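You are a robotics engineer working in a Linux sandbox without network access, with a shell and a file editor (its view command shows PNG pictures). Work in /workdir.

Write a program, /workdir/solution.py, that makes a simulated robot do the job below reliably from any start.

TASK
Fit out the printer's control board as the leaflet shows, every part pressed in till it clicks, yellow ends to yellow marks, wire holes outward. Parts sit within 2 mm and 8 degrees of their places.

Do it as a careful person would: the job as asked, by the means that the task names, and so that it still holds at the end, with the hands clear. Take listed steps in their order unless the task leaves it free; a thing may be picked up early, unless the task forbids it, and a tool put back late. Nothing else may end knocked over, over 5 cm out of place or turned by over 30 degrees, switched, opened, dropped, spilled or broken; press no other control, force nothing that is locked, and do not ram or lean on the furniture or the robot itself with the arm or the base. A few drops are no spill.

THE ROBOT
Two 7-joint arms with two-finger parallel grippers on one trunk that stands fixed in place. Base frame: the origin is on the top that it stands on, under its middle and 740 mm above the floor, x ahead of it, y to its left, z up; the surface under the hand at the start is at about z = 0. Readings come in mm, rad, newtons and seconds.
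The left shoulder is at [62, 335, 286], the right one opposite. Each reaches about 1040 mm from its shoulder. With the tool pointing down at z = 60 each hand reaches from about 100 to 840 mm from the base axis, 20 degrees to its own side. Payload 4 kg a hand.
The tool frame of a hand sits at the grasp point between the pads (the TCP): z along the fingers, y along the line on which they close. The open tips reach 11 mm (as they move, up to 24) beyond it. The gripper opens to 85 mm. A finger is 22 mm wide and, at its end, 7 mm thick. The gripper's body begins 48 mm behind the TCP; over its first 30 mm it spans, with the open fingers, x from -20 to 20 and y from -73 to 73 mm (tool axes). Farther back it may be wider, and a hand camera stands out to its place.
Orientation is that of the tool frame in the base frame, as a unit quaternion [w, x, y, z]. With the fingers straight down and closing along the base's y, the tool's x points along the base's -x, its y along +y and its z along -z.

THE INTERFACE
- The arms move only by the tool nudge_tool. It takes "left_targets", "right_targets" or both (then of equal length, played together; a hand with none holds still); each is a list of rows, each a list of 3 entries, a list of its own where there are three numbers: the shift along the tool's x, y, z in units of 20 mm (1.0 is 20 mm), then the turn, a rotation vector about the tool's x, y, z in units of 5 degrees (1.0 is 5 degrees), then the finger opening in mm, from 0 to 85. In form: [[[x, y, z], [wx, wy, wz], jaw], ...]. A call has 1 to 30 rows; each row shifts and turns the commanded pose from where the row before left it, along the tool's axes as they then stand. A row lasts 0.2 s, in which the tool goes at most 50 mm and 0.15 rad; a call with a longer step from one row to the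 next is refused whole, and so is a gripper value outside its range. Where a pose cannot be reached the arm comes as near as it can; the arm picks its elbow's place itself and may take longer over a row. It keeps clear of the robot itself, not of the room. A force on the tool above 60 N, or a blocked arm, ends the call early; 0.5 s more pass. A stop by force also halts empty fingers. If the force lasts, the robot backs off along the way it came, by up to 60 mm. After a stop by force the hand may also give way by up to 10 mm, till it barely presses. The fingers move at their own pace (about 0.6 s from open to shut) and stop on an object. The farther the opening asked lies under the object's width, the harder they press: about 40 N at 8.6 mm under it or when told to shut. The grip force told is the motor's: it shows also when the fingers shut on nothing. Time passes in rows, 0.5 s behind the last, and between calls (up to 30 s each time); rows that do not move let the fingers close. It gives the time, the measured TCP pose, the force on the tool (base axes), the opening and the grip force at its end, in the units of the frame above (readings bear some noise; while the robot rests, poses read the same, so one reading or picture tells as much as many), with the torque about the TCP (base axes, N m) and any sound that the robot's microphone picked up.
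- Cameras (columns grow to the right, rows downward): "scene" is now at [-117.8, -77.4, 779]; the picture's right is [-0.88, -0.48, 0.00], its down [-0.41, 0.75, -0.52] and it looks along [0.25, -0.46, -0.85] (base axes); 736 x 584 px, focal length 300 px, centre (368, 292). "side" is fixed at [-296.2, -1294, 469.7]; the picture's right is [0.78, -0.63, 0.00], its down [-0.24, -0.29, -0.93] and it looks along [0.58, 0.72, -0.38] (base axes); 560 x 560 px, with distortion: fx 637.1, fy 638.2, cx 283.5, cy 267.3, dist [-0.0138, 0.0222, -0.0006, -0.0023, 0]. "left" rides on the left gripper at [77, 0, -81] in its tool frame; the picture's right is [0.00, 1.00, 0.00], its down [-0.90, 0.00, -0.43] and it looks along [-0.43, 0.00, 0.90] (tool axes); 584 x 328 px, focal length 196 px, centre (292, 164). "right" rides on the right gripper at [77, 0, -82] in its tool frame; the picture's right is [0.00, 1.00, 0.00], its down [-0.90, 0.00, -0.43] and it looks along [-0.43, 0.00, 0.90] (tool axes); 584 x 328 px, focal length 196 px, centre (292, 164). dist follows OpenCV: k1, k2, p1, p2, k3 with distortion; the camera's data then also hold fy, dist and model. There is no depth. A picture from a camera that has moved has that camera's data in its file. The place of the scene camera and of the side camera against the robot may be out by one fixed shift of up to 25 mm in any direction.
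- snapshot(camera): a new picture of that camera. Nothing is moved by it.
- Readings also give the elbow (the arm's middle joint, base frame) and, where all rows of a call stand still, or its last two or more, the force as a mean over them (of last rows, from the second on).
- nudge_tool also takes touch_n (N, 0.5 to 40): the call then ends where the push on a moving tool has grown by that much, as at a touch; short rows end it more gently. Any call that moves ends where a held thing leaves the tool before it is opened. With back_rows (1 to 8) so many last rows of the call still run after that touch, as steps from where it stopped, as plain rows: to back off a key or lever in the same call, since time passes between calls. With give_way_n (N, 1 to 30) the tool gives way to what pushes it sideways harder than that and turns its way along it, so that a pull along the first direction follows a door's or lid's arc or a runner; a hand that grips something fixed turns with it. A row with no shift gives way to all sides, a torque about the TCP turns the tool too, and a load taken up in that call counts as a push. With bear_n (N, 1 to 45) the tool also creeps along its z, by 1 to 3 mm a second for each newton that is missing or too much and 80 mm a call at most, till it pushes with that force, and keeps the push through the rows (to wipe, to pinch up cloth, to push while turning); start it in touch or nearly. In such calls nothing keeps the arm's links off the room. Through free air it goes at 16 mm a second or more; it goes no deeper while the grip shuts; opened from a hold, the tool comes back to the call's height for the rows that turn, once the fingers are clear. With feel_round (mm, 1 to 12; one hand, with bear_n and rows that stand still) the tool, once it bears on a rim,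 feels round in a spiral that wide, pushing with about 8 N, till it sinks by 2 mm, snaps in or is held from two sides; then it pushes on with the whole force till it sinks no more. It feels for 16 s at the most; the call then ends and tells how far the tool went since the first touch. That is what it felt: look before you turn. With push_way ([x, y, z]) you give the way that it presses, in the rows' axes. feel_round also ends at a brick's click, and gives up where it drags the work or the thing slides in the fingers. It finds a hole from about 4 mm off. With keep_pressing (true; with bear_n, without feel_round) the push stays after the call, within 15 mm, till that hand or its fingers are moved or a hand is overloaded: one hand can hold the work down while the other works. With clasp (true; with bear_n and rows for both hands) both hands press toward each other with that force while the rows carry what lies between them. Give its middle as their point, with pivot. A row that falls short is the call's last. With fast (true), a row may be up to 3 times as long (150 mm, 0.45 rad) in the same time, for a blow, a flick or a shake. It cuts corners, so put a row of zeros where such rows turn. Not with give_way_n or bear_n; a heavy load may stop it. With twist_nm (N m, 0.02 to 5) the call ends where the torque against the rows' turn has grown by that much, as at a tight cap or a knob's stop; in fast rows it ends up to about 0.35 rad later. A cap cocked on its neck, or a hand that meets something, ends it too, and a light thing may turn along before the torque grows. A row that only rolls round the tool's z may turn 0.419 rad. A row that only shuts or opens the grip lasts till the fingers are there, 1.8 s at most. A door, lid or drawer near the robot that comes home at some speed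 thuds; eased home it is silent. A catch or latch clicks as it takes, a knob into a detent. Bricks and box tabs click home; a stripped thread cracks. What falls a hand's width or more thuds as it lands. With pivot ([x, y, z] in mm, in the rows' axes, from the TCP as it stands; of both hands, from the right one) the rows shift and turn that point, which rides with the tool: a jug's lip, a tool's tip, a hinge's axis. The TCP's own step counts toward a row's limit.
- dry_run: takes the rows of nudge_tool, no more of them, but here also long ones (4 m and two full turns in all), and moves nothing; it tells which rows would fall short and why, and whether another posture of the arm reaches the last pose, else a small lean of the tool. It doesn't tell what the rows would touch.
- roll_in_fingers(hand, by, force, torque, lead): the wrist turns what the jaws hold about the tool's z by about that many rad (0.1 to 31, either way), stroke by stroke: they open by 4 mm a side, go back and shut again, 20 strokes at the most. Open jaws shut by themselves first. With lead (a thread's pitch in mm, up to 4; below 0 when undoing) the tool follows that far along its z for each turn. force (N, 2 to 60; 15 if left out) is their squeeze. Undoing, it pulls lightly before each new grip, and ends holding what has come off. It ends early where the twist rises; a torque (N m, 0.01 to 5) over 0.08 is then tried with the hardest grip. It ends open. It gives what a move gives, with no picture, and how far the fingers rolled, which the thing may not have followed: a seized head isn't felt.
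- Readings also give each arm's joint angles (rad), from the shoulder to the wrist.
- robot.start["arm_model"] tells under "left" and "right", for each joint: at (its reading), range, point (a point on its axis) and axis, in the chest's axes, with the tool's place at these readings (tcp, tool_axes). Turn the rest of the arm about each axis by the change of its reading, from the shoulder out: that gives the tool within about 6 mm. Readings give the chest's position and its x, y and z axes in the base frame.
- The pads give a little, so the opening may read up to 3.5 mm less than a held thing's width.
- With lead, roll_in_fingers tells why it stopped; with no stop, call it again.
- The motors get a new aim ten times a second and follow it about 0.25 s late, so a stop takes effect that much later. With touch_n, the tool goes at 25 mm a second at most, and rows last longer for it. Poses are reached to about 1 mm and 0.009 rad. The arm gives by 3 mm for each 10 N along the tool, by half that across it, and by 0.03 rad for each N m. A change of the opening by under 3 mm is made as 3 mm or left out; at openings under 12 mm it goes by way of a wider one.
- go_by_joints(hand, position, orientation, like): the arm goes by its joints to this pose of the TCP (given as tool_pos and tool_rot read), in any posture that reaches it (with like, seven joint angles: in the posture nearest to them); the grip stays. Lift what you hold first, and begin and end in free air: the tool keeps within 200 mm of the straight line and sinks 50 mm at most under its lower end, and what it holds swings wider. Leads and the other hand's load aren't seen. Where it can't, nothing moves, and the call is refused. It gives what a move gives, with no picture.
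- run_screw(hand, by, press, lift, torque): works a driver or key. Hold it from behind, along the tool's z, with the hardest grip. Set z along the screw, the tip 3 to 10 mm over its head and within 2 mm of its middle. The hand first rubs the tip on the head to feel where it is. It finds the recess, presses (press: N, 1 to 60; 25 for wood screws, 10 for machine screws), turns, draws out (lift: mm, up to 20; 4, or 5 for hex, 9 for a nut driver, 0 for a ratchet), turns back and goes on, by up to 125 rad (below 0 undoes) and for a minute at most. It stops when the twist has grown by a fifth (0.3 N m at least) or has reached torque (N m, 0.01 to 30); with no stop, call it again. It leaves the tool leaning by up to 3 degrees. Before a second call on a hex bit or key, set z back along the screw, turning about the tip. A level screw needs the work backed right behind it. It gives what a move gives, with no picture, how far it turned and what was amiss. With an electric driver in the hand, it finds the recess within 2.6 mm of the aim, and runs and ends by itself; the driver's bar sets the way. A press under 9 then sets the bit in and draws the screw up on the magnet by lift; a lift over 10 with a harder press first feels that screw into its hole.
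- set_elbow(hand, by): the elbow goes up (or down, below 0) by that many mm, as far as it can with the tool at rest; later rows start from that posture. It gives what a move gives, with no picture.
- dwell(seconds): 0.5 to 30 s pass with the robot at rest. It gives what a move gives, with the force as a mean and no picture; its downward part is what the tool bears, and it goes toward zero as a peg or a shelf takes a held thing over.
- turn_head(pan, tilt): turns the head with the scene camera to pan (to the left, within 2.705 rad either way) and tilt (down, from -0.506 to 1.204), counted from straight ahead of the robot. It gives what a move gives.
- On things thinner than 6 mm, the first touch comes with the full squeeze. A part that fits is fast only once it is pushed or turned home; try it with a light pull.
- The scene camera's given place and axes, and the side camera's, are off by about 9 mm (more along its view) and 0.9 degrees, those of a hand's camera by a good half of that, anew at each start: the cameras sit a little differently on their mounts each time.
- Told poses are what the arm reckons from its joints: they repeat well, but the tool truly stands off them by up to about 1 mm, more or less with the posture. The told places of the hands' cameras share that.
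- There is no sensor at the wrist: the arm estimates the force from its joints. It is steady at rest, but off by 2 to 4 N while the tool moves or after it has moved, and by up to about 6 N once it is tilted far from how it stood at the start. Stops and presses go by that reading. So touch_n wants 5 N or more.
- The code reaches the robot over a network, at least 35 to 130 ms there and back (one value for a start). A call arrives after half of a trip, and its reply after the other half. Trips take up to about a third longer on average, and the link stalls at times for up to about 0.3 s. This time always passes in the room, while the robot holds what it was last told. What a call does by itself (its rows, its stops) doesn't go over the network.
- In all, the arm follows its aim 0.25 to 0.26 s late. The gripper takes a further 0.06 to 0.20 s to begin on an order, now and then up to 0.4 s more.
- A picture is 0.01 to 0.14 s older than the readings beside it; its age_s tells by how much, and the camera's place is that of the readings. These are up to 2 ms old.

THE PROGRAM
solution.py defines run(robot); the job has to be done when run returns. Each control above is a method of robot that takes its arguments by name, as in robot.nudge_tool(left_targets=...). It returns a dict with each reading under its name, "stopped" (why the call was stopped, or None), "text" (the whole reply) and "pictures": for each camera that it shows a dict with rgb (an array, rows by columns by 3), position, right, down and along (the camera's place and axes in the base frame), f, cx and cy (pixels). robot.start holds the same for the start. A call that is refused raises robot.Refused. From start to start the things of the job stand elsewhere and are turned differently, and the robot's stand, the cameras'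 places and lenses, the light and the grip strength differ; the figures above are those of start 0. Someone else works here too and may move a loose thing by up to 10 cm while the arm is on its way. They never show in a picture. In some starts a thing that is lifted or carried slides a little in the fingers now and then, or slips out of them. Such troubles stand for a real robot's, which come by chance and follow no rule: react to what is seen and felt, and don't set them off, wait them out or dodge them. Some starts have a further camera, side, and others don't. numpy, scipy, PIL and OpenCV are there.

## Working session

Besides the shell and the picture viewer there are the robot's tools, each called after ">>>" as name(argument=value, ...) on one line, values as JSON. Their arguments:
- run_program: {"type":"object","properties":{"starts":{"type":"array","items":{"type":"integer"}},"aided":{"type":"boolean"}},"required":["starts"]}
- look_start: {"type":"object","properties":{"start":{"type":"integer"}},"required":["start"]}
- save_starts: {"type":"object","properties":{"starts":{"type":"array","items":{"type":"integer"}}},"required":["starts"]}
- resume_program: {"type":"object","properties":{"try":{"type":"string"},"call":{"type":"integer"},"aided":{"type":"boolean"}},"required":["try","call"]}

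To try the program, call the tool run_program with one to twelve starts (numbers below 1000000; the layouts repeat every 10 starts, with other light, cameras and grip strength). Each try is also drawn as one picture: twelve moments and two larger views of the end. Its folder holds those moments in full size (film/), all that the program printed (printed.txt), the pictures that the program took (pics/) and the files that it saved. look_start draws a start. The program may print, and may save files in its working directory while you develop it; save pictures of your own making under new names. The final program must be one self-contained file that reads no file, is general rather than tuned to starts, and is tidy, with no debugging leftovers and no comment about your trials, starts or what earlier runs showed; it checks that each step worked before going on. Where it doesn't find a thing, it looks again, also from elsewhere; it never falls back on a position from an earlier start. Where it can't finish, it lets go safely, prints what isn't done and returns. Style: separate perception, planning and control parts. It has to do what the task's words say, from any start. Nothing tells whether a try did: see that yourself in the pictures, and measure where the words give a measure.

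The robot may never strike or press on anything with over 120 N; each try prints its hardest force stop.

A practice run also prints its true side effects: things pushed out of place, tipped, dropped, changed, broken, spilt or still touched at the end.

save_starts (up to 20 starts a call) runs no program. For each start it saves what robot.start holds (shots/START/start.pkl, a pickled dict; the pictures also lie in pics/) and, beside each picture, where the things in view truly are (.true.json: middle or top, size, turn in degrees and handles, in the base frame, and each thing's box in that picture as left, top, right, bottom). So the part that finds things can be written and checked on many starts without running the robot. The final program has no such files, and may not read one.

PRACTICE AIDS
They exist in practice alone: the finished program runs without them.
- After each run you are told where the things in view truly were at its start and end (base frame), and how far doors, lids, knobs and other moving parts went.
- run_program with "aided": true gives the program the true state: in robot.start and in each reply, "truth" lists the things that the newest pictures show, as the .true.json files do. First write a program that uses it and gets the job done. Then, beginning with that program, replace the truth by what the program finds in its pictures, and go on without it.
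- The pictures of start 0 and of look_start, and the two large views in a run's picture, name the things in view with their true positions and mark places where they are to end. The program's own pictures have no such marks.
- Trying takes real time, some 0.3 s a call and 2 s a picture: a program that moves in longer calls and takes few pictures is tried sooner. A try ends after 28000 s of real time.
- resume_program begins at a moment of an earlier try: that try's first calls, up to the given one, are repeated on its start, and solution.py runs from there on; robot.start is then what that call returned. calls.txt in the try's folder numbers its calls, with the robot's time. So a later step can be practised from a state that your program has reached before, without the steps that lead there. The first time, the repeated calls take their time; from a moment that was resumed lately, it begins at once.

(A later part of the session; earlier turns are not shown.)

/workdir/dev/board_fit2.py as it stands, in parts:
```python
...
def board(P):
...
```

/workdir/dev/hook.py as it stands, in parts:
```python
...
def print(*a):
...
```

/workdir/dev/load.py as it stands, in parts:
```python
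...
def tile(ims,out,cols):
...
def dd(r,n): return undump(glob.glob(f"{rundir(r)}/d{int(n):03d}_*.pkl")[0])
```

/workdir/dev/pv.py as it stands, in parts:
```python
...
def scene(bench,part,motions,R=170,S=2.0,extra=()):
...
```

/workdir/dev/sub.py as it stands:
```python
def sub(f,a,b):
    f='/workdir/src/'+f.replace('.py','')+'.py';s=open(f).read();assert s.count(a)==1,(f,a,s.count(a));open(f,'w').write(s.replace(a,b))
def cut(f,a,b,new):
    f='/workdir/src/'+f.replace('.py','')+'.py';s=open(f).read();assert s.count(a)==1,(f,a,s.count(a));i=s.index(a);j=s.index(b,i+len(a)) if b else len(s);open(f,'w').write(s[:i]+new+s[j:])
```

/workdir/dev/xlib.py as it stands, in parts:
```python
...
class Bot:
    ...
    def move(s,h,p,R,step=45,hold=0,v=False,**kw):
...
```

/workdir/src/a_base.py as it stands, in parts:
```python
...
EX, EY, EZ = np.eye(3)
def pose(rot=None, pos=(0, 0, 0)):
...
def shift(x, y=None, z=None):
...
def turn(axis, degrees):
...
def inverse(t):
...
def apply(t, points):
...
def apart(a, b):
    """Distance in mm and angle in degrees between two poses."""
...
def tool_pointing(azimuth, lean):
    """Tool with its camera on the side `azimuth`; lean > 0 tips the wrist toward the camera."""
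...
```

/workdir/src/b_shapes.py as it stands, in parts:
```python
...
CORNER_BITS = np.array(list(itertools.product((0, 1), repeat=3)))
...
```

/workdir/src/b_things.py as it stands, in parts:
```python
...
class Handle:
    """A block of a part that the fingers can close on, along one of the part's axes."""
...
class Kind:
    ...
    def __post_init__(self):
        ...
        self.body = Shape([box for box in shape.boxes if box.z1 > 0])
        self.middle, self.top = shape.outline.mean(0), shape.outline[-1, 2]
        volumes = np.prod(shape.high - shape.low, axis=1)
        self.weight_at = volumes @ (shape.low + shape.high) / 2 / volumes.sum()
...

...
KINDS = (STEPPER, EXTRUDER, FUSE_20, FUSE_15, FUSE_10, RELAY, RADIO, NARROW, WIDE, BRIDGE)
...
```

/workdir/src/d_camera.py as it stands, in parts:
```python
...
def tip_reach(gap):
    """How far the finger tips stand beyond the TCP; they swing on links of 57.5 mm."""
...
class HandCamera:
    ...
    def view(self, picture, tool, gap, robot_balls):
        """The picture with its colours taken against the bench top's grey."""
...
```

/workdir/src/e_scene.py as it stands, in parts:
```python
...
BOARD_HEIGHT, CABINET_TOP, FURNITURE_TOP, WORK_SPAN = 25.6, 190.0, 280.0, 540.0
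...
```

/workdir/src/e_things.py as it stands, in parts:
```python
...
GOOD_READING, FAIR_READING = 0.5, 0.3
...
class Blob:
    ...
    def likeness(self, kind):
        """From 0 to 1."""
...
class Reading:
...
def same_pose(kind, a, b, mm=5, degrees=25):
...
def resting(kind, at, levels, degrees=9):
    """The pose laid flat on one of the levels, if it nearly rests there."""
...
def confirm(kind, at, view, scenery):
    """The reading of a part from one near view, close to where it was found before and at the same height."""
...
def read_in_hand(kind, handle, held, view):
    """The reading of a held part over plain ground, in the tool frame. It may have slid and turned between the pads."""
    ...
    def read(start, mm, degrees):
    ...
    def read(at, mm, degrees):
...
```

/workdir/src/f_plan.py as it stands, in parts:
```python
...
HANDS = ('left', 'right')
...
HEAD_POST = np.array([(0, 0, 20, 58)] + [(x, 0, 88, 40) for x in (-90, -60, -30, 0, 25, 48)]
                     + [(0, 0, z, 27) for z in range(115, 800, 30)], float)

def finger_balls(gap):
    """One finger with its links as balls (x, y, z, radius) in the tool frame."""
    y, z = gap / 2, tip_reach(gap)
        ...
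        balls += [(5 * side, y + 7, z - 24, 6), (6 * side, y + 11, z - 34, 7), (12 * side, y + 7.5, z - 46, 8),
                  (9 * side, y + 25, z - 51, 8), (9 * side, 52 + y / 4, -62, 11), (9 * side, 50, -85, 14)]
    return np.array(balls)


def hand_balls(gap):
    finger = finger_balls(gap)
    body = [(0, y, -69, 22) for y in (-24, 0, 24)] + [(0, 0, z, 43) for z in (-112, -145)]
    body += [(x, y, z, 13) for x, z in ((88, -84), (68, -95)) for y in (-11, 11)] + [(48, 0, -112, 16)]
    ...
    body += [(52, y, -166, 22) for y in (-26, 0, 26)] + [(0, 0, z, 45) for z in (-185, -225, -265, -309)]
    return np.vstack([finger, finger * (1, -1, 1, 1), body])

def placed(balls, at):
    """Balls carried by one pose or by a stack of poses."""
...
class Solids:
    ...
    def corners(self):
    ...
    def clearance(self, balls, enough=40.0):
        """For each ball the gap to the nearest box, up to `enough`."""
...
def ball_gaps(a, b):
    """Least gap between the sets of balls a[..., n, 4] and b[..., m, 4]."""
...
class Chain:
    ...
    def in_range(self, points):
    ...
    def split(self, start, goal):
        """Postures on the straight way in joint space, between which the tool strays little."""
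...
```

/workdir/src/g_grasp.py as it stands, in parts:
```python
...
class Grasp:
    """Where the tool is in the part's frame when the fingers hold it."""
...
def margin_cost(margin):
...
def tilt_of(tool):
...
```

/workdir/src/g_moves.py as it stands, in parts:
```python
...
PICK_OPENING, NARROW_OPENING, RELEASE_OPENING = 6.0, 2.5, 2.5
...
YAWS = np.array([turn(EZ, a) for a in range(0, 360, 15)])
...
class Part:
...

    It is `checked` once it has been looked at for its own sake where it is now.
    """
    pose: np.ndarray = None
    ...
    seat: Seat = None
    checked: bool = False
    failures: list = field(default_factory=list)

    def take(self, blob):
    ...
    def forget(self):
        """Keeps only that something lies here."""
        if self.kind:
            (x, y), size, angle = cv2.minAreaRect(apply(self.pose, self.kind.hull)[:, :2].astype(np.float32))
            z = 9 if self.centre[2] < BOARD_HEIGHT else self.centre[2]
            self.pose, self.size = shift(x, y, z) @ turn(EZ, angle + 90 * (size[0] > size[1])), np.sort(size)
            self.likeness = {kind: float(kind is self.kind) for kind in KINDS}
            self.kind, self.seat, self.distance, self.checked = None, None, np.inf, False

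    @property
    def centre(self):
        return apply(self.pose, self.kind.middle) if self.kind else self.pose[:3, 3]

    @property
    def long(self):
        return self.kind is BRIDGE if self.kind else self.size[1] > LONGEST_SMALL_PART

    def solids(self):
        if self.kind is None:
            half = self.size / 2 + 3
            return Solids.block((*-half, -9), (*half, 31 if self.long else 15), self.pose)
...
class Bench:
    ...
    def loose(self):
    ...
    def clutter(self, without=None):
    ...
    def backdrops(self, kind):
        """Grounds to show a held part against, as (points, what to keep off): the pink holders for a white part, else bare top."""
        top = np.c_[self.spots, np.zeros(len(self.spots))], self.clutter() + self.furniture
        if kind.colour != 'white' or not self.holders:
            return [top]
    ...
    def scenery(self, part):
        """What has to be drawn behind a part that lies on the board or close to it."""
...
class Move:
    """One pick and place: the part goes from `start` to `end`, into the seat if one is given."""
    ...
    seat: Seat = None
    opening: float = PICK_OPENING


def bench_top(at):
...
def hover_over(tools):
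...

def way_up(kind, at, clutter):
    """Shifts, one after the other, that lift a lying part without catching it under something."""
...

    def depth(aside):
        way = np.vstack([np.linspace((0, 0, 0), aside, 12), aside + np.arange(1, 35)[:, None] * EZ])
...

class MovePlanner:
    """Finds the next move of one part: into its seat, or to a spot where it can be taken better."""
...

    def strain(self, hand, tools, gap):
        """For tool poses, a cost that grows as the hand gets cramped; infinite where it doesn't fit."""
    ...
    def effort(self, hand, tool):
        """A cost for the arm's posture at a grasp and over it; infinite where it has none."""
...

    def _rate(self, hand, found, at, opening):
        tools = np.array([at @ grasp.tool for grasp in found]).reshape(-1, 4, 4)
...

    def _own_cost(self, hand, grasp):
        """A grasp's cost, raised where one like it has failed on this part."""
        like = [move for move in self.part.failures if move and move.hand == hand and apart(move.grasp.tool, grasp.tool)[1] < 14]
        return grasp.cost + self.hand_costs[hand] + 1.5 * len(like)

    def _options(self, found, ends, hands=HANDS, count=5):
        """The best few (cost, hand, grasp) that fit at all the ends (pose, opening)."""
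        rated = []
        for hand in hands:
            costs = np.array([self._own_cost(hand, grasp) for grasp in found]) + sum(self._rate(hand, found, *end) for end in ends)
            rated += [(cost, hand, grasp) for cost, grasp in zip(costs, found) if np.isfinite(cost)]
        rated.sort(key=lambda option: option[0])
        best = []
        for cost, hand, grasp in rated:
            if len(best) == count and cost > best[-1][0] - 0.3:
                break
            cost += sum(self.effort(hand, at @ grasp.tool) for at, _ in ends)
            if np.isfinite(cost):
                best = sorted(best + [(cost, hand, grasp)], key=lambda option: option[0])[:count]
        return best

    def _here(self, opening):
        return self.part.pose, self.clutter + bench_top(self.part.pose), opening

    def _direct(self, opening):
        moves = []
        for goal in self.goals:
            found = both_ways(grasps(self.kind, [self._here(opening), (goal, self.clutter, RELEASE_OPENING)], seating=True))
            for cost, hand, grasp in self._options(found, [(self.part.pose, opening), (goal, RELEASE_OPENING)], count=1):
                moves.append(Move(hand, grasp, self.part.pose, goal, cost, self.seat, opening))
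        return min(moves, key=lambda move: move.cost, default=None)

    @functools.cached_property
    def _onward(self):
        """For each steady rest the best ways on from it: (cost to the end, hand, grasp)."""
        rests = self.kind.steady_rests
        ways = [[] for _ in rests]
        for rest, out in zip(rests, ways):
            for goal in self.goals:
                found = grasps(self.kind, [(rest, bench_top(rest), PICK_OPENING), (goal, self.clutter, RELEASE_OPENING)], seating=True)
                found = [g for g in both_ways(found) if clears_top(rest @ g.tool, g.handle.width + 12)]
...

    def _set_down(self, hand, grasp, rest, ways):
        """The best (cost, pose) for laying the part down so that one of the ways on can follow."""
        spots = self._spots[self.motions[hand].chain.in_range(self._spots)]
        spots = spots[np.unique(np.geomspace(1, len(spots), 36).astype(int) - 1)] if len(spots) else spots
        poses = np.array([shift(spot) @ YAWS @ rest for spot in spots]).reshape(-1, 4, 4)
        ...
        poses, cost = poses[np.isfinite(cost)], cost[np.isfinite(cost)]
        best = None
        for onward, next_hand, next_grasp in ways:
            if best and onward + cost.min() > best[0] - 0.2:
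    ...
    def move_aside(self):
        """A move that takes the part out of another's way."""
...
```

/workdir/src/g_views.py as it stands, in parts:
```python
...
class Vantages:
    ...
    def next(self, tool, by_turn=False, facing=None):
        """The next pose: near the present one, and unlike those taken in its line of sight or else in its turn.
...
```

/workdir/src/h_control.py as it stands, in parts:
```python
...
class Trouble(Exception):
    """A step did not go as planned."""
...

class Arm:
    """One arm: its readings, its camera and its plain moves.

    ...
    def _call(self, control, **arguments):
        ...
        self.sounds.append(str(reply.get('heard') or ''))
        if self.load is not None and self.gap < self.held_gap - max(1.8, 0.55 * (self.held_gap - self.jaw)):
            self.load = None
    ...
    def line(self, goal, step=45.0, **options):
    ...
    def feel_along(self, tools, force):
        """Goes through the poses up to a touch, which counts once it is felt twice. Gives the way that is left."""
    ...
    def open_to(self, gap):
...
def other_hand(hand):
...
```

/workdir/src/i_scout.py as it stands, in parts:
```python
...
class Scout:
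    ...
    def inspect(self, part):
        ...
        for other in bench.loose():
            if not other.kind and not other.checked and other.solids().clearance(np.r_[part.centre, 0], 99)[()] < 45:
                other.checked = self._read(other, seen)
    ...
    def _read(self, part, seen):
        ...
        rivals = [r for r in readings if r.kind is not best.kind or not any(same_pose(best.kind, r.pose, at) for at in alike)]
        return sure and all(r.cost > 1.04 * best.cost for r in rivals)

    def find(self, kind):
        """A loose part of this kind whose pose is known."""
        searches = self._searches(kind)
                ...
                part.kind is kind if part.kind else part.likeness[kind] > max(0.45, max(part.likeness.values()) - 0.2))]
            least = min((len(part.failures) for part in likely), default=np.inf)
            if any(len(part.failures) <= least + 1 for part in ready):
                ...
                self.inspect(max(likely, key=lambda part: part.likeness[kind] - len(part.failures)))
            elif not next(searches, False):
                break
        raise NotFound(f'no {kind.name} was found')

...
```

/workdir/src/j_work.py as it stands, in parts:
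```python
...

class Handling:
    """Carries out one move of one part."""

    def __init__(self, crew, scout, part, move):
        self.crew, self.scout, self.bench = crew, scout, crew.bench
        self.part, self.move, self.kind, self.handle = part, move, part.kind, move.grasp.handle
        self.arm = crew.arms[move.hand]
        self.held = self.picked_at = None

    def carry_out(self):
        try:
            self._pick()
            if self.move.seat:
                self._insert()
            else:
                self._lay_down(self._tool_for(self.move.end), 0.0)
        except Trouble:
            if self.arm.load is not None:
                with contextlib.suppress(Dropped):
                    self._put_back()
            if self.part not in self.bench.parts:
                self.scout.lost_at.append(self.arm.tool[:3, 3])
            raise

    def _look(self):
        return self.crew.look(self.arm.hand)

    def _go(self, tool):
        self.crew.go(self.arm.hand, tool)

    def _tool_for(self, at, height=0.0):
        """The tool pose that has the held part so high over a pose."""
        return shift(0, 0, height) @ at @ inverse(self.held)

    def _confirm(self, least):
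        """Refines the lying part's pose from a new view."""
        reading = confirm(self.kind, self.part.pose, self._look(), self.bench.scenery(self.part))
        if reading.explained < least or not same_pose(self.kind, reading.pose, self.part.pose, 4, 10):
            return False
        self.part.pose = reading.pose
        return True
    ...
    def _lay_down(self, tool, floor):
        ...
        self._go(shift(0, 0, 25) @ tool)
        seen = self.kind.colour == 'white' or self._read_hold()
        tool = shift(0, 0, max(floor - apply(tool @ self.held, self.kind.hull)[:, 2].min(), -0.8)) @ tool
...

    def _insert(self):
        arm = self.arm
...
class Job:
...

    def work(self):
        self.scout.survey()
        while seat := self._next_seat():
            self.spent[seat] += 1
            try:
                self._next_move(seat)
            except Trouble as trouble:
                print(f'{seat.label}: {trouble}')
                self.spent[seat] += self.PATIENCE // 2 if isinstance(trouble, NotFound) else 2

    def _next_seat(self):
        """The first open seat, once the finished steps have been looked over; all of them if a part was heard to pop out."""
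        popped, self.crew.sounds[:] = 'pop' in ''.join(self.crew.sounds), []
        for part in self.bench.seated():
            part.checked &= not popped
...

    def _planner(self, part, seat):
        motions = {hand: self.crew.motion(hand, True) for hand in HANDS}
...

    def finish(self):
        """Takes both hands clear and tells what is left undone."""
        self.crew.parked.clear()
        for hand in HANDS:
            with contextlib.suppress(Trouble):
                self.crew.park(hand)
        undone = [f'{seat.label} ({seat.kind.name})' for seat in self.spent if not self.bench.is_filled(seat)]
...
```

```bash
cd /workdir; cat > /tmp/e5.py <<'E'
exec(open('/workdir/dev/sub.py').read())
sub('b_things','''        self.middle, self.top = shape.outline.mean(0), shape.outline[-1, 2]
''','''        self.middle, self.pale = shape.outline.mean(0), self.colour == 'white'
''')
sub('j_work',"self.kind.colour == 'white' or","self.kind.pale or")
sub('g_moves',"if kind.colour != 'white' or not self.holders:","if not kind.pale or not self.holders:")
sub('g_moves',"the pink holders for a white part","the pink holders for a pale part")
sub('h_control',"self.gap < self.held_gap - max(1.8, 0.55 * (self.held_gap - self.jaw)):","self.gap < min(self.held_gap - 1.8, self.jaw + 2.5):")
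sub('g_moves','''    It is `checked` once it has been looked at for its own sake where it is now.
''','''    It is `checked` once it has been looked at for its own sake where it is now, and `sure` if that left no doubt.
''')
sub('g_moves','''    checked: bool = False
''','''    checked: bool = False
    sure: bool = False
''')
cut('g_moves','''        if self.kind:
            (x, y), size''','''    @property
    def centre''','''        if self.kind:
            (x, y), size, angle = cv2.minAreaRect(self.hull[:, :2].astype(np.float32))
            z = 9 if self.centre[2] < BOARD_HEIGHT else self.centre[2]
            self.pose, self.size = shift(x, y, z) @ turn(EZ, angle + 90 * (size[0] > size[1])), np.sort(size)
            self.likeness = {kind: float(kind is self.kind) for kind in KINDS}
        self.kind, self.seat, self.distance, self.checked, self.sure = None, None, np.inf, False, False

    @property
    def name(self):
        return self.kind.name if self.kind else 'unread part'

    @property
    def hull(self):
        if self.kind:
            return apply(self.pose, self.kind.hull)
        return apply(self.pose, np.where(CORNER_BITS, np.r_[self.size / 2, 3], np.r_[-self.size / 2, -9]))

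''')
cut('g_moves','''def way_up(kind, at, clutter):''','''    def depth(aside)''','''def way_up(part, clutter):
    """Shifts, one after the other, that lift a lying part without catching it under something."""
    points = np.vstack([part.hull, part.solids().corners().reshape(-1, 3)]) if part.long else part.hull
    near = clutter.near(part.centre, np.linalg.norm(points - part.centre, axis=1).max() + 45)

''')
cut('g_moves','''class MovePlanner:''','''    def strain(self''','''class Planner:
    """Judges holds on one part, and spots for it."""

    def __init__(self, bench, motions, hand_costs, part):
        self.bench, self.motions, self.hand_costs = bench, motions, hand_costs
        self.part, self.kind, self.clutter = part, part.kind, bench.clutter(without=part)
        self.posts = np.vstack([HEAD_POST] + [motion.chain.column for motion in motions.values()])

''')
s=open('/workdir/src/g_moves.py').read()
i=s.index('''    @functools.cached_property
    def _spots(self):''');j=s.index('''    def _set_down(self''')
s=s[:i]+s[j:]
i=s.index('''    def _own_cost(self''');j=s.index('''    def _options(self''')
s=s[:i]+s[j:]
open('/workdir/src/g_moves.py','w').write(s)
sub('g_moves','''    def _rate(self, hand''','''    def _own_cost(self, hand, grasp):
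        """A grasp's cost, raised where one like it has failed on this part."""
        like = [move for move in self.part.failures if move and move.hand == hand and apart(move.grasp.tool, grasp.tool)[1] < 14]
        return grasp.cost + self.hand_costs[hand] + 1.5 * len(like)

    @functools.cached_property
    def _spots(self):
        """Bare points with room round them, from the board outward."""
        spots = np.c_[self.bench.spots, np.zeros((len(self.bench.spots), 2))]
        room = (self.clutter + self.bench.furniture).clearance(spots + (0, 0, 8, 0), 150)
        spots = spots[(room > (30 if self.part.long else 40)) & (ball_gaps(spots[:, None], self.posts) > 55), :3]
        return spots[np.argsort(np.linalg.norm(spots - self.bench.board[:3, 3], axis=1))]

    def _places(self, hand, grasp, rest, balls):
        """Poses on the open bench at which a hand can let go of the part, and their costs. `rest` is one over the origin."""
        spots = self._spots[self.motions[hand].chain.in_range(self._spots)]
        if not len(spots):
            return np.zeros((0, 4, 4)), np.zeros(0)
        poses = np.concatenate([shift(spot) @ YAWS @ rest for spot in spots[np.unique(np.geomspace(1, len(spots), 36).astype(int) - 1)]])
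        balls = placed(balls, poses)
        room = np.minimum((self.clutter + self.bench.furniture).clearance(balls).min(1), ball_gaps(balls, self.posts) - 10)
        cost = np.where(room > 14, np.linalg.norm(poses[:, :2, 3] - self.bench.board[:2, 3], axis=1) / 500, np.inf)
        cost += self.strain(hand, poses @ grasp.tool, grasp.handle.width + 2 * PICK_OPENING)
        return poses[np.isfinite(cost)], cost[np.isfinite(cost)]


class ShiftPlanner(Planner):
    """Finds a rough hold on a small part that offers no clean grasp, or is hard to read, and an open spot to take it to."""

    HOLDS = np.array(list(itertools.product(range(-60, 61, 10), (-7, 0, 7), (1.2, 3, 5, 8))))
    TOOLS = np.array([tool_pointing(0, lean) @ shift(across, 0, deep) for lean, across, deep in HOLDS])
    COSTS = (HOLDS[:, 0] / 50) ** 2 + np.abs(HOLDS[:, 1]) / 10 + 4 / HOLDS[:, 2]

    def _holds(self, opening):
        """Rated (cost, hand, grasp) with the fingers round the part, closing in any level direction."""
        part, rated = self.part, []
        middle = apply(part.pose, part.kind.weight_at) if part.kind else part.centre - 4 * EZ
        near = self.clutter.near(middle, 120)
        for yaw in YAWS:
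            extent = (part.hull - middle) @ yaw[:3, 1]
            width = np.ptp(extent)
            tools = shift(middle) @ yaw @ shift(0, extent.min() + width / 2, 0) @ self.TOOLS @ shift(0, 0, -tip_reach(0.7 * width))
            costs = np.where(placed(finger_balls(0.7 * width), tools)[..., 2].min(1) > 0.7, self.COSTS + width / 10, np.inf)
            keep = np.flatnonzero(np.isfinite(costs))
            if len(keep):
                balls = np.concatenate([placed(finger_pair(gap), tools[keep]) for gap in (width + 2 * opening, 0.85 * width)]
                                       + [placed(finger_pair(width + 2 * opening), hover_over(tools[keep]) @ shift(0, 0, 20))], 1)
                costs[keep] += margin_cost(near.clearance(balls, 4).min(1))
            for hand in HANDS:
                total = costs.copy()
                total[np.isfinite(costs)] += self.strain(hand, tools[np.isfinite(costs)], width + 2 * opening)
                found = [Grasp(Handle(1, (0, 0, 0), (0, width, 0)), inverse(part.pose) @ tools[i], total[i])
                         for i in np.argsort(total)[:16:3] if np.isfinite(total[i])]
                rated += [(self._own_cost(hand, grasp), hand, grasp) for grasp in found]
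        return sorted(rated, key=lambda hold: hold[0])

    def next_move(self):
        part, best = self.part, None
        rest = shift(-part.centre[0], -part.centre[1], -part.hull[:, 2].min()) @ part.pose
        for opening in (PICK_OPENING, NARROW_OPENING):
            for cost, hand, grasp in self._holds(opening):
                if best and cost > best.cost - 1.5:
                    break
                cost += self.effort(hand, part.pose @ grasp.tool)
                if np.isinf(cost):
                    continue
                lifted = shift(0, 0, max(0, 1 - placed(finger_pair(0.7 * grasp.handle.width), rest @ grasp.tool)[:, 2].min())) @ rest
                poses, costs = self._places(hand, grasp, lifted, np.array([(*apply(inverse(part.pose), part.centre), 18)]))
                for i in np.argsort(costs)[:6]:
                    total = cost + costs[i] + self.effort(hand, poses[i] @ grasp.tool)
                    if total < (best.cost if best else np.inf):
                        best = Move(hand, grasp, part.pose, poses[i], total, None, opening)
            if best:
                break
        return best


class MovePlanner(Planner):
    """Finds the next move of a part that has been read: into its seat, or to a spot where it can be taken better."""

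    def __init__(self, bench, motions, hand_costs, part, seat):
        super().__init__(bench, motions, hand_costs, part)
        self.seat, self.goals = seat, [bench.board @ seat.pose @ turn(EZ, a) for a in (0, 180)[:1 + self.kind.reversible]]

    def _rate(self, hand''')
cut('g_moves','''        spots = self._spots[self.motions[hand].chain.in_range(self._spots)]
        spots = spots[np.unique''','''        best = None
        for onward''','''        poses, cost = self._places(hand, grasp, rest, self.kind.balls())
        if not len(poses):
            return None
''')
sub('f_plan','''def finger_balls(gap):
    """One finger with its links as balls (x, y, z, radius) in the tool frame."""''','''def finger_balls(gap):
    """The fingers with their links as balls (x, y, z, radius) in the tool frame."""''')
sub('f_plan','''(9 * side, 50, -85, 14)]
    return np.array(balls)''','''(9 * side, 50, -85, 14)]
    return np.vstack([balls, np.array(balls) * (1, -1, 1, 1)])''')
sub('f_plan','''    finger = finger_balls(gap)
''','')
sub('f_plan','np.vstack([finger, finger * (1, -1, 1, 1), body])','np.vstack([finger_balls(gap), body])')
s=open('/workdir/src/g_moves.py').read().replace('finger_pair','finger_balls');open('/workdir/src/g_moves.py','w').write(s)
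E
python3 /tmp/e5.py; grep -n "\.top\b" src/*.py | grep -v "self.top\.\|scout"; cat dev/pv.py
```

```text
# pv.py run.start:dump ... : plan scenes from above
from load import *
import sys
def scene(bench,part,motions,R=170,S=2.0,extra=()):
    c=part.centre;xs=np.arange(R,-R,-1/S);G=np.dstack(np.meshgrid(xs+c[0],xs+c[1],indexing='ij'))
    def ins(sol,z): return sol.clearance(np.dstack([G,np.full(G.shape[:2],z),np.zeros(G.shape[:2])]),5)<0
    M=np.full((*G.shape[:2],3),70,np.uint8)
    for z,col in((230,(120,90,40)),(120,(160,120,50)),(10,(220,170,80))): M[ins(bench.furniture,z)]=col
    cl=bench.clutter(part)
    for z,col in((3,(90,140,90)),(12,(90,180,90)),(24.5,(90,220,90)),(33,(160,255,160))): M[ins(cl,z)]=col
    def px(p): return np.int32(np.c_[(R-(p[:,1]-c[1]))*S,(R-(p[:,0]-c[0]))*S])
    for b in np.vstack([HEAD_POST[:7]]+[m.chain.column[:1] for m in motions.values()]): cv2.circle(M,tuple(px(b[None])[0].tolist()),int(b[3]*S),(255,255,255),1)
    for k in Solids.of(part.kind.shape,part.pose).corners(): cv2.polylines(M,[cv2.convexHull(px(k))],True,(0,0,255),1)
    for t in extra:
        for b in placed(hand_balls(20),t): cv2.circle(M,tuple(px(b[None])[0].tolist()),int(b[3]*S),(0,255,255),1)
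    return M
if __name__=='__main__':
    ims=[]
    for a in sys.argv[1:]:
        r,n=a.split(':');bench,motions,hc,part,seat,m=dd(r,n)
        P=MovePlanner(bench,motions,hc,part,seat);print(a,part.kind.name,part.centre,'up',part.pose[2,:3])
        for op in (6,2.5):
            F=both_ways(grasps(part.kind,[P._here(op)]));print('  op',op,'pick grasps',len(F),[(h,int(np.isfinite(P._rate(h,F,part.pose,op)).sum()),len(P._options(F,[(part.pose,op)],[h]))) for h in HANDS] if F else '')
        t=time.time();m=P.next_move();print('  move',m and (m.hand,m.cost,m.seat and 'SEAT',m.end[:3,3]),time.time()-t)
        M=scene(bench,part,motions,S=1.5,extra=[m.start@m.grasp.tool] if m else ());cv2.putText(M,a,(5,15),0,.5,(255,255,255),1);ims.append(M)
    tile(ims,'m.png',3)
```

```bash
cd /workdir; cat > /tmp/e6.py <<'E'
exec(open('/workdir/dev/sub.py').read())
cut('j_work','''class Handling:''','''    def _insert(self):''','''class Handling:
    """Carries out one move of one part; here with a rough hold, after which the part has to be read anew."""

    def __init__(self, crew, scout, part, move):
        self.crew, self.scout, self.bench = crew, scout, crew.bench
        self.part, self.move, self.kind, self.handle = part, move, part.kind, move.grasp.handle
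        self.arm = crew.arms[move.hand]
        self.picked_at = None

    def carry_out(self):
        try:
            self._reach()
            self._take()
            self._bring()
        except MISHAPS:
            if self.arm.load is not None:
                with contextlib.suppress(Dropped):
                    self._put_back()
            if self.part not in self.bench.parts:
                self.scout.lost_at += [self.picked_at[:3, 3], self.arm.tool[:3, 3]]
            raise

    def _go(self, tool):
        self.crew.go(self.arm.hand, tool)

    def _reach(self):
        """Brings the open fingers to just before the part."""
        if not self.scout.calibrate(self.arm.hand):
            raise Trouble(f'the {self.arm.hand} camera could not be brought over the board')
        self.crew.park(other_hand(self.arm.hand))
        self.arm.open_to(self.handle.width + 2 * self.move.opening)
        self._go(hover_over(self.part.pose @ self.move.grasp.tool))

    def _get_round(self):
        tool = self.part.pose @ self.move.grasp.tool
        steps = ((3, 26), (2, 20), (1, 14), (0.5, 9), (0, 5), (0, 2), (0, 0))
        if self.arm.feel_along([shift(0, 0, up) @ tool @ shift(0, 0, -back) for up, back in steps], 11) > 3.5:
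            self._let_go_where_it_lies('the fingers did not get round')

    def _take(self):
        self._get_round()
        self.arm.grip(0)
        if self.arm.gap < 3:
            self._let_go_where_it_lies('the fingers closed beside')
        self._lift(np.array([(*apply(inverse(self.arm.tool), self.part.centre), 18)]))

    def _lift(self, load):
        self.bench.parts.remove(self.part)
        self.arm.load, self.picked_at = load, self.arm.tool
        for way in way_up(self.part, self.bench.clutter()):
            self.arm.line(shift(way) @ self.arm.tool, 10)

    def _let_go_where_it_lies(self, why):
        self.arm.open_to(max(self.arm.gap, self.handle.width + 2 * self.move.opening))
        self.arm.draw_back(hover_over(self.arm.tool))
        self.part.forget()
        raise Trouble(f'{why} the {self.part.name}')

    def _bring(self):
        self._lay_down(self.move.end @ inverse(self.move.start) @ self.picked_at, 0.0)

    def _lay_down(self, tool, floor):
        """Lowers the hand to about this pose, till the part rests at the floor's height, and lets go."""
        self._go(shift(0, 0, 25) @ tool)
        self._lower(tool)
        self.part.pose = tool @ inverse(self.picked_at) @ self.part.pose
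        self.bench.parts.append(self.part)
        self._release(self.move.opening)
        self.part.forget()

    def _lower(self, tool):
        self.arm.feel_along([shift(0, 0, z) @ tool for z in (17, 13, 10, 7, 4.5, 2.5, 1, 0, -0.5)], 10)

    def _put_back(self):
        """Lays the part down where it was taken, or failing that right under the hand."""
        try:
            self._lay_down(self.picked_at, self.part.hull[:, 2].min())
        except NoWay:
            self.arm.line(shift(0, 0, 12 - self.arm.tool[2, 3]) @ self.arm.tool, 6, touch_n=9)
            self._release(PICK_OPENING)
        self.part.forget()

    def _release(self, opening, about=None):
        """Opens the fingers and draws them back; if a pose is given, from evenly round a part that stands there."""
        arm = self.arm
        arm.open_to(max(12.0, self.handle.width + 2 * opening))
        aside = 0 if about is None else apply(inverse(arm.tool) @ about, self.handle.middle)[1]
        if abs(aside) > 0.8:
            arm.line(arm.tool @ shift(0, np.clip(aside, -2.5, 2.5), 0))
        arm.draw_back(hover_over(arm.tool))


class FineHandling(Handling):
    """A move by one of the part's handles, in which its pose is kept track of: to a new rest, or into its seat."""

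    held = None

    def _look(self):
        return self.crew.look(self.arm.hand)

    def _tool_for(self, at, height=0.0):
        """The tool pose that has the held part so high over a pose."""
        return shift(0, 0, height) @ at @ inverse(self.held)

    def _confirm(self, least):
        """Refines the lying part's pose from a new view."""
        reading = confirm(self.kind, self.part.pose, self._look(), self.bench.scenery(self.part))
        if reading.explained < least or not same_pose(self.kind, reading.pose, self.part.pose, 4, 10):
            return False
        self.part.pose = reading.pose
        return True

    def _take(self):
        arm, part = self.arm, self.part
        if not self._confirm(0.2):
            part.forget()
            raise Trouble(f'the {self.kind.name} no longer lies as it was seen')
        self._get_round()
        self._confirm(0.2)
        tool = part.pose @ self.move.grasp.tool
        if apart(arm.tool, tool)[0] > 0.7 and not arm.readings['stopped']:
            arm.line(tool, 2, touch_n=10)
        self.held = self._squared(inverse(arm.tool) @ part.pose)
        arm.grip(self.handle.width)
        if not -3.6 < arm.gap - self.handle.width < 1.8:
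            self._let_go_where_it_lies('the fingers did not close rightly on')
        self._lift(placed(self.kind.balls(), self.held))

    def _squared(self, held):
        """The part's pose in the tool once the pads have closed on its handle."""
        middle, axis = apply(held, self.handle.middle), held[:3, self.handle.axis]
        square = pose(Rotation.align_vectors([np.sign(axis[1]) * EY], [axis])[0].as_matrix())
        return shift(middle * (1, 0, 1)) @ square @ shift(-middle) @ held

    def _read_hold(self):
        """Looks how the part sits in the fingers; tells whether it was seen there."""
        reading = read_in_hand(self.kind, self.handle, self.held, self._look())
        if reading.explained > GOOD_READING:
            self.held, self.arm.load = reading.pose, placed(self.kind.balls(), reading.pose)
        return reading.explained > GOOD_READING

    def _bring(self):
        if self.move.seat:
            self._insert()
        else:
            self._lay_down(self._tool_for(self.move.end), 0.0)

    def _lay_down(self, tool, floor):
        self._go(shift(0, 0, 25) @ tool)
        if not self.kind.pale:
            self._read_hold()
        self._lower(shift(0, 0, max(floor - apply(tool @ self.held, self.kind.hull)[:, 2].min(), -0.8)) @ tool)
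        flat = resting(self.kind, self.arm.tool @ self.held, [0.0], 15)
        self.part.pose = self.arm.tool @ self.held if flat is None else flat
        self.bench.parts.append(self.part)
        self._release(self.move.opening)
        if flat is None or not self.part.sure or not self._confirm(GOOD_READING):
            self.part.forget()

''')
sub('h_control','''class Arm:
''','''MISHAPS = (Trouble, ValueError, cv2.error)


class Arm:
''')
cut('j_work','''    def work(self):''','''    def _next_seat(self):''','''    def work(self):
        self.scout.survey()
        shoulder = self.crew.arms[self.scout.main].chain.shoulder
        order = sorted(self.spent, key=lambda seat: (seat.step, abs(apply(self.bench.board, seat.place)[1] - shoulder[1])))
        self.spent = dict.fromkeys(order, 0)
        while seat := self._next_seat():
            self.spent[seat] += 1
            try:
                self._next_move(seat)
            except MISHAPS as trouble:
                print(f'{seat.label}: {trouble}')
                self.spent[seat] += self.PATIENCE // 2 if isinstance(trouble, NotFound) else 2

''')
cut('j_work','''    def _planner(self, part, seat):''','''    def finish(self):''','''    def _planner(self, planner, part, *more):
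        motions = {hand: self.crew.motion(hand, True) for hand in HANDS}
        costs = {hand: np.inf if hand in self.scout.blind else 1.2 * (hand != self.scout.main) + (not arm.camera.calibrated)
                 for hand, arm in self.crew.arms.items()}
        return planner(self.bench, motions, costs, part, *more)

    def _next_move(self, seat):
        part, goal = self.scout.find(seat.kind), self.bench.board @ seat.pose
        if part.kind and same_pose(seat.kind, part.pose, goal, 1.2, 5):
            part.pose, part.seat, part.checked = goal, seat, False
            return
        part, move = self._choose_move(part, seat)
        try:
            (Handling if move.rough else FineHandling)(self.crew, self.scout, part, move).carry_out()
        except MISHAPS:
            part.failures.append(move)
            raise

    def _choose_move(self, part, seat):
        """The part's next move; if it offers no hold, that of a neighbour that may be in its way."""
        def gap(other):
            return other.solids().clearance(np.r_[part.centre, 0], 999)[()]
        neighbours = sorted((other for other in self.bench.loose() if other is not part and gap(other) < 110), key=gap)
        move = self._own_move(part, seat, False)
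        for other in neighbours[:3]:
            if not move and not other.checked and other in self.bench.parts:
                self.scout.inspect(other)
        move = move or part in self.bench.parts and self._own_move(part, seat, True)
        if move:
            return part, move
        for other in neighbours:
            if other.kind and other.checked and other in self.bench.parts:
                move = self._planner(MovePlanner, other, next(own for own in self.spent if own.kind is other.kind)).move_aside()
                if move:
                    return other, move
        part.forget()
        part.failures.append(None)
        raise Trouble(f'no grasp was found for the {seat.kind.name}')

    def _own_move(self, part, seat, or_rough):
        """A move by a handle; a rough one first where the part is hard to read or to take where it lies."""
        def fine():
            return self._planner(MovePlanner, part, seat).next_move() if part.kind is seat.kind else None

        def rough():
            return None if part.long else self._planner(ShiftPlanner, part).next_move()
        failed_here = sum(move is not None and apart(move.start, part.pose)[0] < 20 for move in part.failures)
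        cramped = self.bench.clutter(part).clearance(np.r_[part.centre, 0])[()] < 25
        if not part.kind or failed_here % 3 == 2 or (cramped and not part.sure and not failed_here):
            return rough() or fine()
        return fine() or (rough() if or_rough else None)

''')
sub('j_work','''        """Takes both hands clear and tells what is left undone."""
''','''        """Takes both hands clear and tells what is left undone."""
''')
sub('g_moves','''    opening: float = PICK_OPENING
''','''    opening: float = PICK_OPENING
    rough: bool = False
''')
sub('g_moves','total, None, opening)','total, None, opening, True)')
# scout
sub('i_scout','''        return sure and all(r.cost > 1.04 * best.cost for r in rivals)
''','''        part.sure = sure and all(r.cost > 1.04 * best.cost for r in rivals)
        own = part.solids()
        bench.parts = [other for other in bench.parts if other is part or other.seat or part.long != other.long
                       or own.clearance(np.r_[other.centre[:2], part.centre[2], 0])[()] > 0]
        return part.sure
''')
sub('i_scout','''            if not other.kind and not other.checked and other.solids()''','''            if other in bench.parts and not other.kind and not other.checked and other.solids()''')
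sub('i_scout','''        """A loose part of this kind whose pose is known."""''','''        """A loose part of this kind whose pose is known; failing that, an unread one that looks like it."""''')
sub('i_scout','''            elif not next(searches, False):
                break
''','''            elif unread := [part for part in self.bench.loose() if not part.kind and not part.long and len(part.failures) < 4
                            and part.likeness[kind] > max(0.75, max(part.likeness.values()) - 0.1) and part.solid]:
                return unread[0]
            elif not next(searches, False):
                break
''')
E
python3 /tmp/e6.py
```

```text
(no output)
```

```bash
cd /workdir; cat > /tmp/e7.py <<'E'
exec(open('/workdir/dev/sub.py').read())
cut('i_scout','''        own = part.solids()
''','''        return part.sure
''','''        bench.parts = [other for other in bench.parts if other is part or other.seat or not part.fills_place_of(other)]
''')
sub('g_moves','''    def solids(self):
''','''    def fills_place_of(self, other):
        """Whether another entry can only be this part once more."""
        if self.long and other.long:
            return np.linalg.norm(self.centre - other.centre) < 90
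        return not other.long and self.solids().clearance(np.r_[other.centre, 0] - [(0, 0, 0, 0), (0, 0, 5, 0)]).min() < 0

    def solids(self):
''')
cut('i_scout','''            elif unread :=''','''            elif not next(searches''','''            elif unread:
                return unread[0]
''')
sub('i_scout','''            least = min(''','''            unread = [part for part in self.bench.loose() if not part.kind and not part.long
                      and part.likeness[kind] > max(0.75, max(part.likeness.values()) - 0.1)
                      and sum(move is None or move.rough for move in part.failures) < 3]
            least = min(''')
sub('j_work','''        self.crew.parked.clear()
        for hand in HANDS:
            with contextlib.suppress(Trouble):
''','''        self.crew.parked.clear()
        for hand in HANDS:
            with contextlib.suppress(*MISHAPS):
''')
sub('j_work','''    except Trouble as trouble:
        print(f'Stopped''','''    except MISHAPS as trouble:
        print(f'Stopped''')
E
python3 /tmp/e7.py; cat > dev/sv.py <<'E'
# sv.py run.start:dump ... : rough-shift plans
from pv import *
ims=[]
for a in sys.argv[1:]:
    r,n=a.split(':');bench,motions,hc,part,seat,m=dd(r,n)
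    bench.parts=[o for o in bench.parts if o is part or o.seat or not part.fills_place_of(o)]
    t=time.time();m=ShiftPlanner(bench,motions,hc,part).next_move()
    print(a,part.name,part.centre,'->',m and (m.hand,round(m.cost,1),'w',round(m.grasp.handle.width,1),'op',m.opening,'tilt',round(tilt_of(m.start@m.grasp.tool)),m.end[:3,3]),round(time.time()-t,1))
    M=scene(bench,part,motions,S=1.2,extra=[m.start@m.grasp.tool] if m else ());cv2.putText(M,a,(5,15),0,.5,(255,255,255),1);ims.append(M)
tile(ims,'m.png',3)
E
cd dev; grep -c "MOVE none" ../runs/018*/log.txt; grep "MOVE none" ../runs/018*/log.txt | awk '{print $1,$4,$5,$7,$8,$9,$10}' | cut -c9- | sort -u -k4,5 | head -20; python3 sv.py 18.11:53 18.14:48 18.10:86 18.15:157
```

```text
../runs/018_start10/log.txt:15
../runs/018_start11/log.txt:24
../runs/018_start12/log.txt:0
../runs/018_start13/log.txt:0
../runs/018_start14/log.txt:20
../runs/018_start15/log.txt:18
../runs/018_start16/log.txt:5
../runs/018_start17/log.txt:0
../runs/018_start18/log.txt:0
../runs/018_start19/log.txt:0
018_start16/log.txt: d129_plan relay 277.8 -483.9 7.8] 0.7s
018_start16/log.txt: d121_plan relay 277.9 -485.9 6. ]
018_start16/log.txt: d133_plan relay 278.4 -486.4 7.7] 0.8s
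018_start10/log.txt: d105_plan extruder [ 177.8 -344.7 10.3]
018_start10/log.txt: d093_plan extruder [ 178.2 -345.1 9.1]
018_start10/log.txt: d086_plan extruder [ 178.3 -345.4 9.2]
018_start10/log.txt: d111_plan extruder [ 178.4 -345. 8.9]
018_start10/log.txt: d099_plan extruder [ 178.7 -344.5 8.8]
018_start14/log.txt: d080_plan stepper [ 315.3 -261.2 14.8]
018_start14/log.txt: d075_plan stepper [ 315.5 -260.8 15.1]
018_start14/log.txt: d069_plan stepper [ 315.7 -260.7 15.1]
018_start14/log.txt: d086_plan stepper [ 315.8 -260.4 15.1]
018_start14/log.txt: d072_plan stepper [ 315.9 -260.6 15.1]
018_start14/log.txt: d031_plan stepper [ 316.1 -261.2 15.3]
018_start11/log.txt: d084_plan stepper [ 429.9 -814. 10.9]
018_start11/log.txt: d015_plan stepper [ 430.2 -813.4 11.
018_start11/log.txt: d053_plan stepper [ 430.3 -813.9 11.1]
018_start11/log.txt: d060_plan stepper [ 430.4 -813.6 11.
018_start11/log.txt: d078_plan stepper [ 430.6 -814.1 10.9]
018_start11/log.txt: d067_plan stepper [ 430.7 -813.8 10.9]
18.11:53 stepper driver [ 430.35 -813.92   11.06] -> ('right', np.float64(6.2), 'w', np.float64(18.0), 'op', 6.0, 'tilt', 60, array([  68., -476.,   16.])) 0.8
18.14:48 stepper driver [ 316.11 -261.2    15.26] -> ('right', np.float64(5.5), 'w', np.float64(29.0), 'op', 6.0, 'tilt', 10, array([ 335.16, -383.78,    8.4 ])) 0.6
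18.10:86 extruder driver [ 178.31 -345.38    9.2 ] -> ('right', np.float64(6.6), 'w', np.float64(25.2), 'op', 6.0, 'tilt', 40, array([ 119.89, -473.98,   11.62])) 0.4
18.15:157 narrow terminal block [ 268.86 -790.29    5.59] -> ('right', np.float64(3.1), 'w', np.float64(14.8), 'op', 6.0, 'tilt', 0, array([ 329.26, -498.76,    6.14])) 0.5
```

View /workdir/pics/m.png

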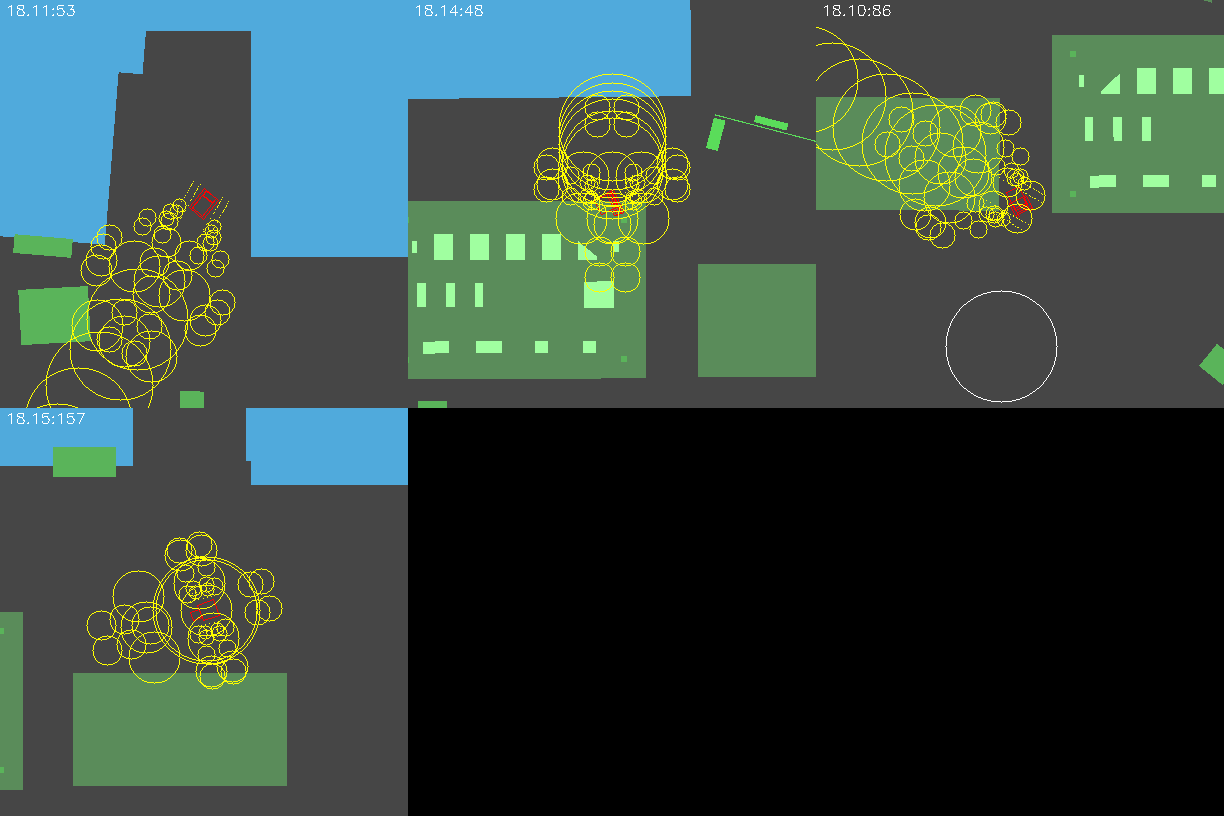

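```bash
cd /workdir; W=200 dev/lg 18.11 1335 1362; cat dev/rv.py; grep -h "REC.*fan bri" runs/018*/log.txt | cut -c1-260
```

```text
 REFUSED go_by_joints it found no way there; nothing moved
 REFUSED go_by_joints it found no way there; nothing moved
 #1041 2020 nu1 l [190.4 -545. 92.5] F [-0.7 -2.4 2.] g 19.2 _aim<_insert
 #1042 2021 nu1 l [188.2 -544. 119.2] F [-0.3 -1.2 0.3] g 19.2 _lay_down<_put_back
 REFUSED go_by_joints it found no way there; nothing moved
 #1046 2030 nu2 l [336.6 -482.7 52.4] F [-0.9 -2. 1.6] g 19.2 _lay_down<_put_back
 view 234 _read_hold<_lay_down
 HAND d162_hand 234 [-7.6 0. -11.9 0. -54.5 -0.1] expl 0.75 0.1s TRUE plug-in relay d[-0.4 1. -3.3] yaw166.0 tilt90
 #1048 2033 nu9 l [336. -481.9 27.8] F [-0.2 -3.2 4.3] g 19.2 t10 feel_along<_lay_down
 #1050 2036 nu5 l [323.6 -467.9 56.8] F [-0.6 -2. 1.] g 30.8 _release<_r
!!! RELAY: the left hand found no way to [189. -543. 89.] (the left arm did not get to its posture: None)
# rv.py 17.19:31,... -> per view: image | best | rival
from load import *
import sys

rows=[];r=None
for s in sys.argv[1].split(','):
    if ':' in s: r,s=s.split(':')
    f=glob.glob(f"{rundir(r)}/d{int(s):03d}_*.pkl")[0];A,R=undump(f);blobs,kinds,levels,leaning=A[:4];sc=A[4] if len(A)>4 else scen(f,crossing(blobs))
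    if not os.environ.get('OLD'): R=recognise(blobs,kinds,levels,leaning,sc)
    print(r,s,[(x.kind.name[:6],round(x.cost),x.pose[2,:3].round(1).tolist()) for x in R]);row=[]
    S=int(os.environ.get('S',110))
    for b in blobs[:5]:
        p=Patch(b.view,box_round(R[0].kind.shape,R[0].pose,1),sc);cs=[Comparison(p.view,p.window,[*sc,(x.kind.shape,x.pose)],true_colours=True) for x in R[:2]]
        ims=[cs[0].image]+[c.drawn for c in cs];h,w=ims[0].shape[:2];k=S/max(h,w)
        t=np.zeros((S,3*S+6,3),'u1')
        for i,im in enumerate(ims):
            im=cv2.resize((np.clip(im/2.0,0,1)**.65*255).astype('u1')[...,::-1],None,fx=k,fy=k,interpolation=cv2.INTER_CUBIC)[:S,:S];t[:im.shape[0],i*S:i*S+im.shape[1]]=im
        row.append(t)
    rows+=row+[np.zeros_like(t)]*(5-len(row))
tile(rows,'m.png',5)
  REC d117_rec [167, 168, 169, 170, 171]  [ 326.8 -619.8   15.2] up [ 1. -0.  0.] [('fan brid', 0.59, 335824), ('fan brid', 0.02, 443779), ('fan brid', -0.04, 452922)] 18.1s TRUE fan bridge d[ 0.2 -0.2  0.8] yaw-86.0 tilt90
  REC d226_rec [350, 352, 353, 354]  [  52.1 -386.6   26.5] up [ 1.   0.  -0.2] [('fan brid', -51.03, 12928), ('fan brid', -6.03, 13239), ('fan brid', -2.15, 17713)] 4.0s TRUE wide terminal block d[-20.1 -27.4 -19.5] yaw93.0 tilt90
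  REC d227_rec [350, 352, 353, 354] lean [  52.1 -386.6   26.5] up [ 1.   0.  -0.2] [('fan brid', -51.03, 11097), ('fan brid', -6.03, 11363), ('fan brid', -4.49, 11501)] 3.6s TRUE wide terminal block d[-20.1 -27.4 -19.5] yaw93.0 tilt90
  REC d238_rec [369, 370] lean [ 333.9 -700.4   10.2] up [ 1.  -0.1 -0. ] [('fan brid', -0.04, 78952), ('fan brid', -0.29, 81714), ('fan brid', -0.34, 82229)] 4.1s TRUE fan bridge d[-6.9 80.4  5.8] yaw-86.0 tilt90
  REC d033_rec [45, 46, 47]  [ 358.9 -428.1   15.5] up [ 1. -0.  0.] [('fan brid', 0.8, 55145), ('fan brid', 0.05, 92450), ('fan brid', -0.12, 95154)] 7.3s TRUE fan bridge d[1.1 0.1 0.5] yaw75.0 tilt90
  REC d196_rec [254, 255, 256]  [ 46.  192.2   0.4] up [ 0.9 -0.3  0. ] [('fan brid', 0.06, 16135), ('fan brid', -0.3, 19355), ('fan brid', -0.5, 20438)] 3.1s TRUE fan bridge d[-18.   42.8  15.6] yaw112.0 tilt90
  REC d197_rec [254, 255, 256, 257, 258]  [ 44.  211.6  -2.2] up [ 1.  -0.1 -0. ] [('fan brid', 0.42, 30571), ('fan brid', 0.12, 36629), ('fan brid', 0.03, 39908)] 5.0s TRUE fan bridge d[-16.   23.4  18.2] yaw112.0 tilt90
  REC d198_rec [254, 255, 256, 257, 258, 259, 260]  [ 32.5 225.2  11.9] up [ 1.  -0.1  0. ] [('fan brid', 0.51, 39050), ('fan brid', -0.09, 57595), ('fan brid', -0.2, 60439)] 7.0s TRUE fan bridge d[-4.5  9.8  4.1] yaw112.0 tilt90
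  REC d162_rec [222, 221, 223]  [ 308.4 -785.5   22.8] up [ 1.  -0.1  0.2] [('fan brid', 0.71, 29426), ('fan brid', 0.27, 36805), ('fan brid', -0.28, 63333)] 4.8s TRUE fan bridge d[ 11.6 -11.5  -6.8] yaw90.0 tilt90
  REC d172_rec [228, 230, 229]  [ 320.1 -796.6   15.5] up [1. 0. 0.] [('fan brid', 0.81, 27349), ('fan brid', -0.0, 66511), ('fan brid', -0.01, 67687)] 7.0s TRUE fan bridge d[-0.1 -0.4  0.5] yaw90.0 tilt90
  REC d083_rec [108, 109]  [ 315.5 -672.6   16. ] up [ 1. -0. -0.] [('fan brid', 0.03, 34800), ('fan brid', 0.06, 41630), ('fan brid', -0.43, 45919)] 3.6s TRUE blade fuse d[ -9.5  42.6 -13. ] yaw50.0 tilt87
  REC d085_rec [110, 111, 112]  [ 320.3 -752.1   15.6] up [ 1.  0. -0.] [('fan brid', 0.74, 38865), ('fan brid', 0.11, 79912), ('fan brid', -0.06, 83981)] 6.7s TRUE fan bridge d[-0.3  0.1  0.4] yaw-85.0 tilt90
```

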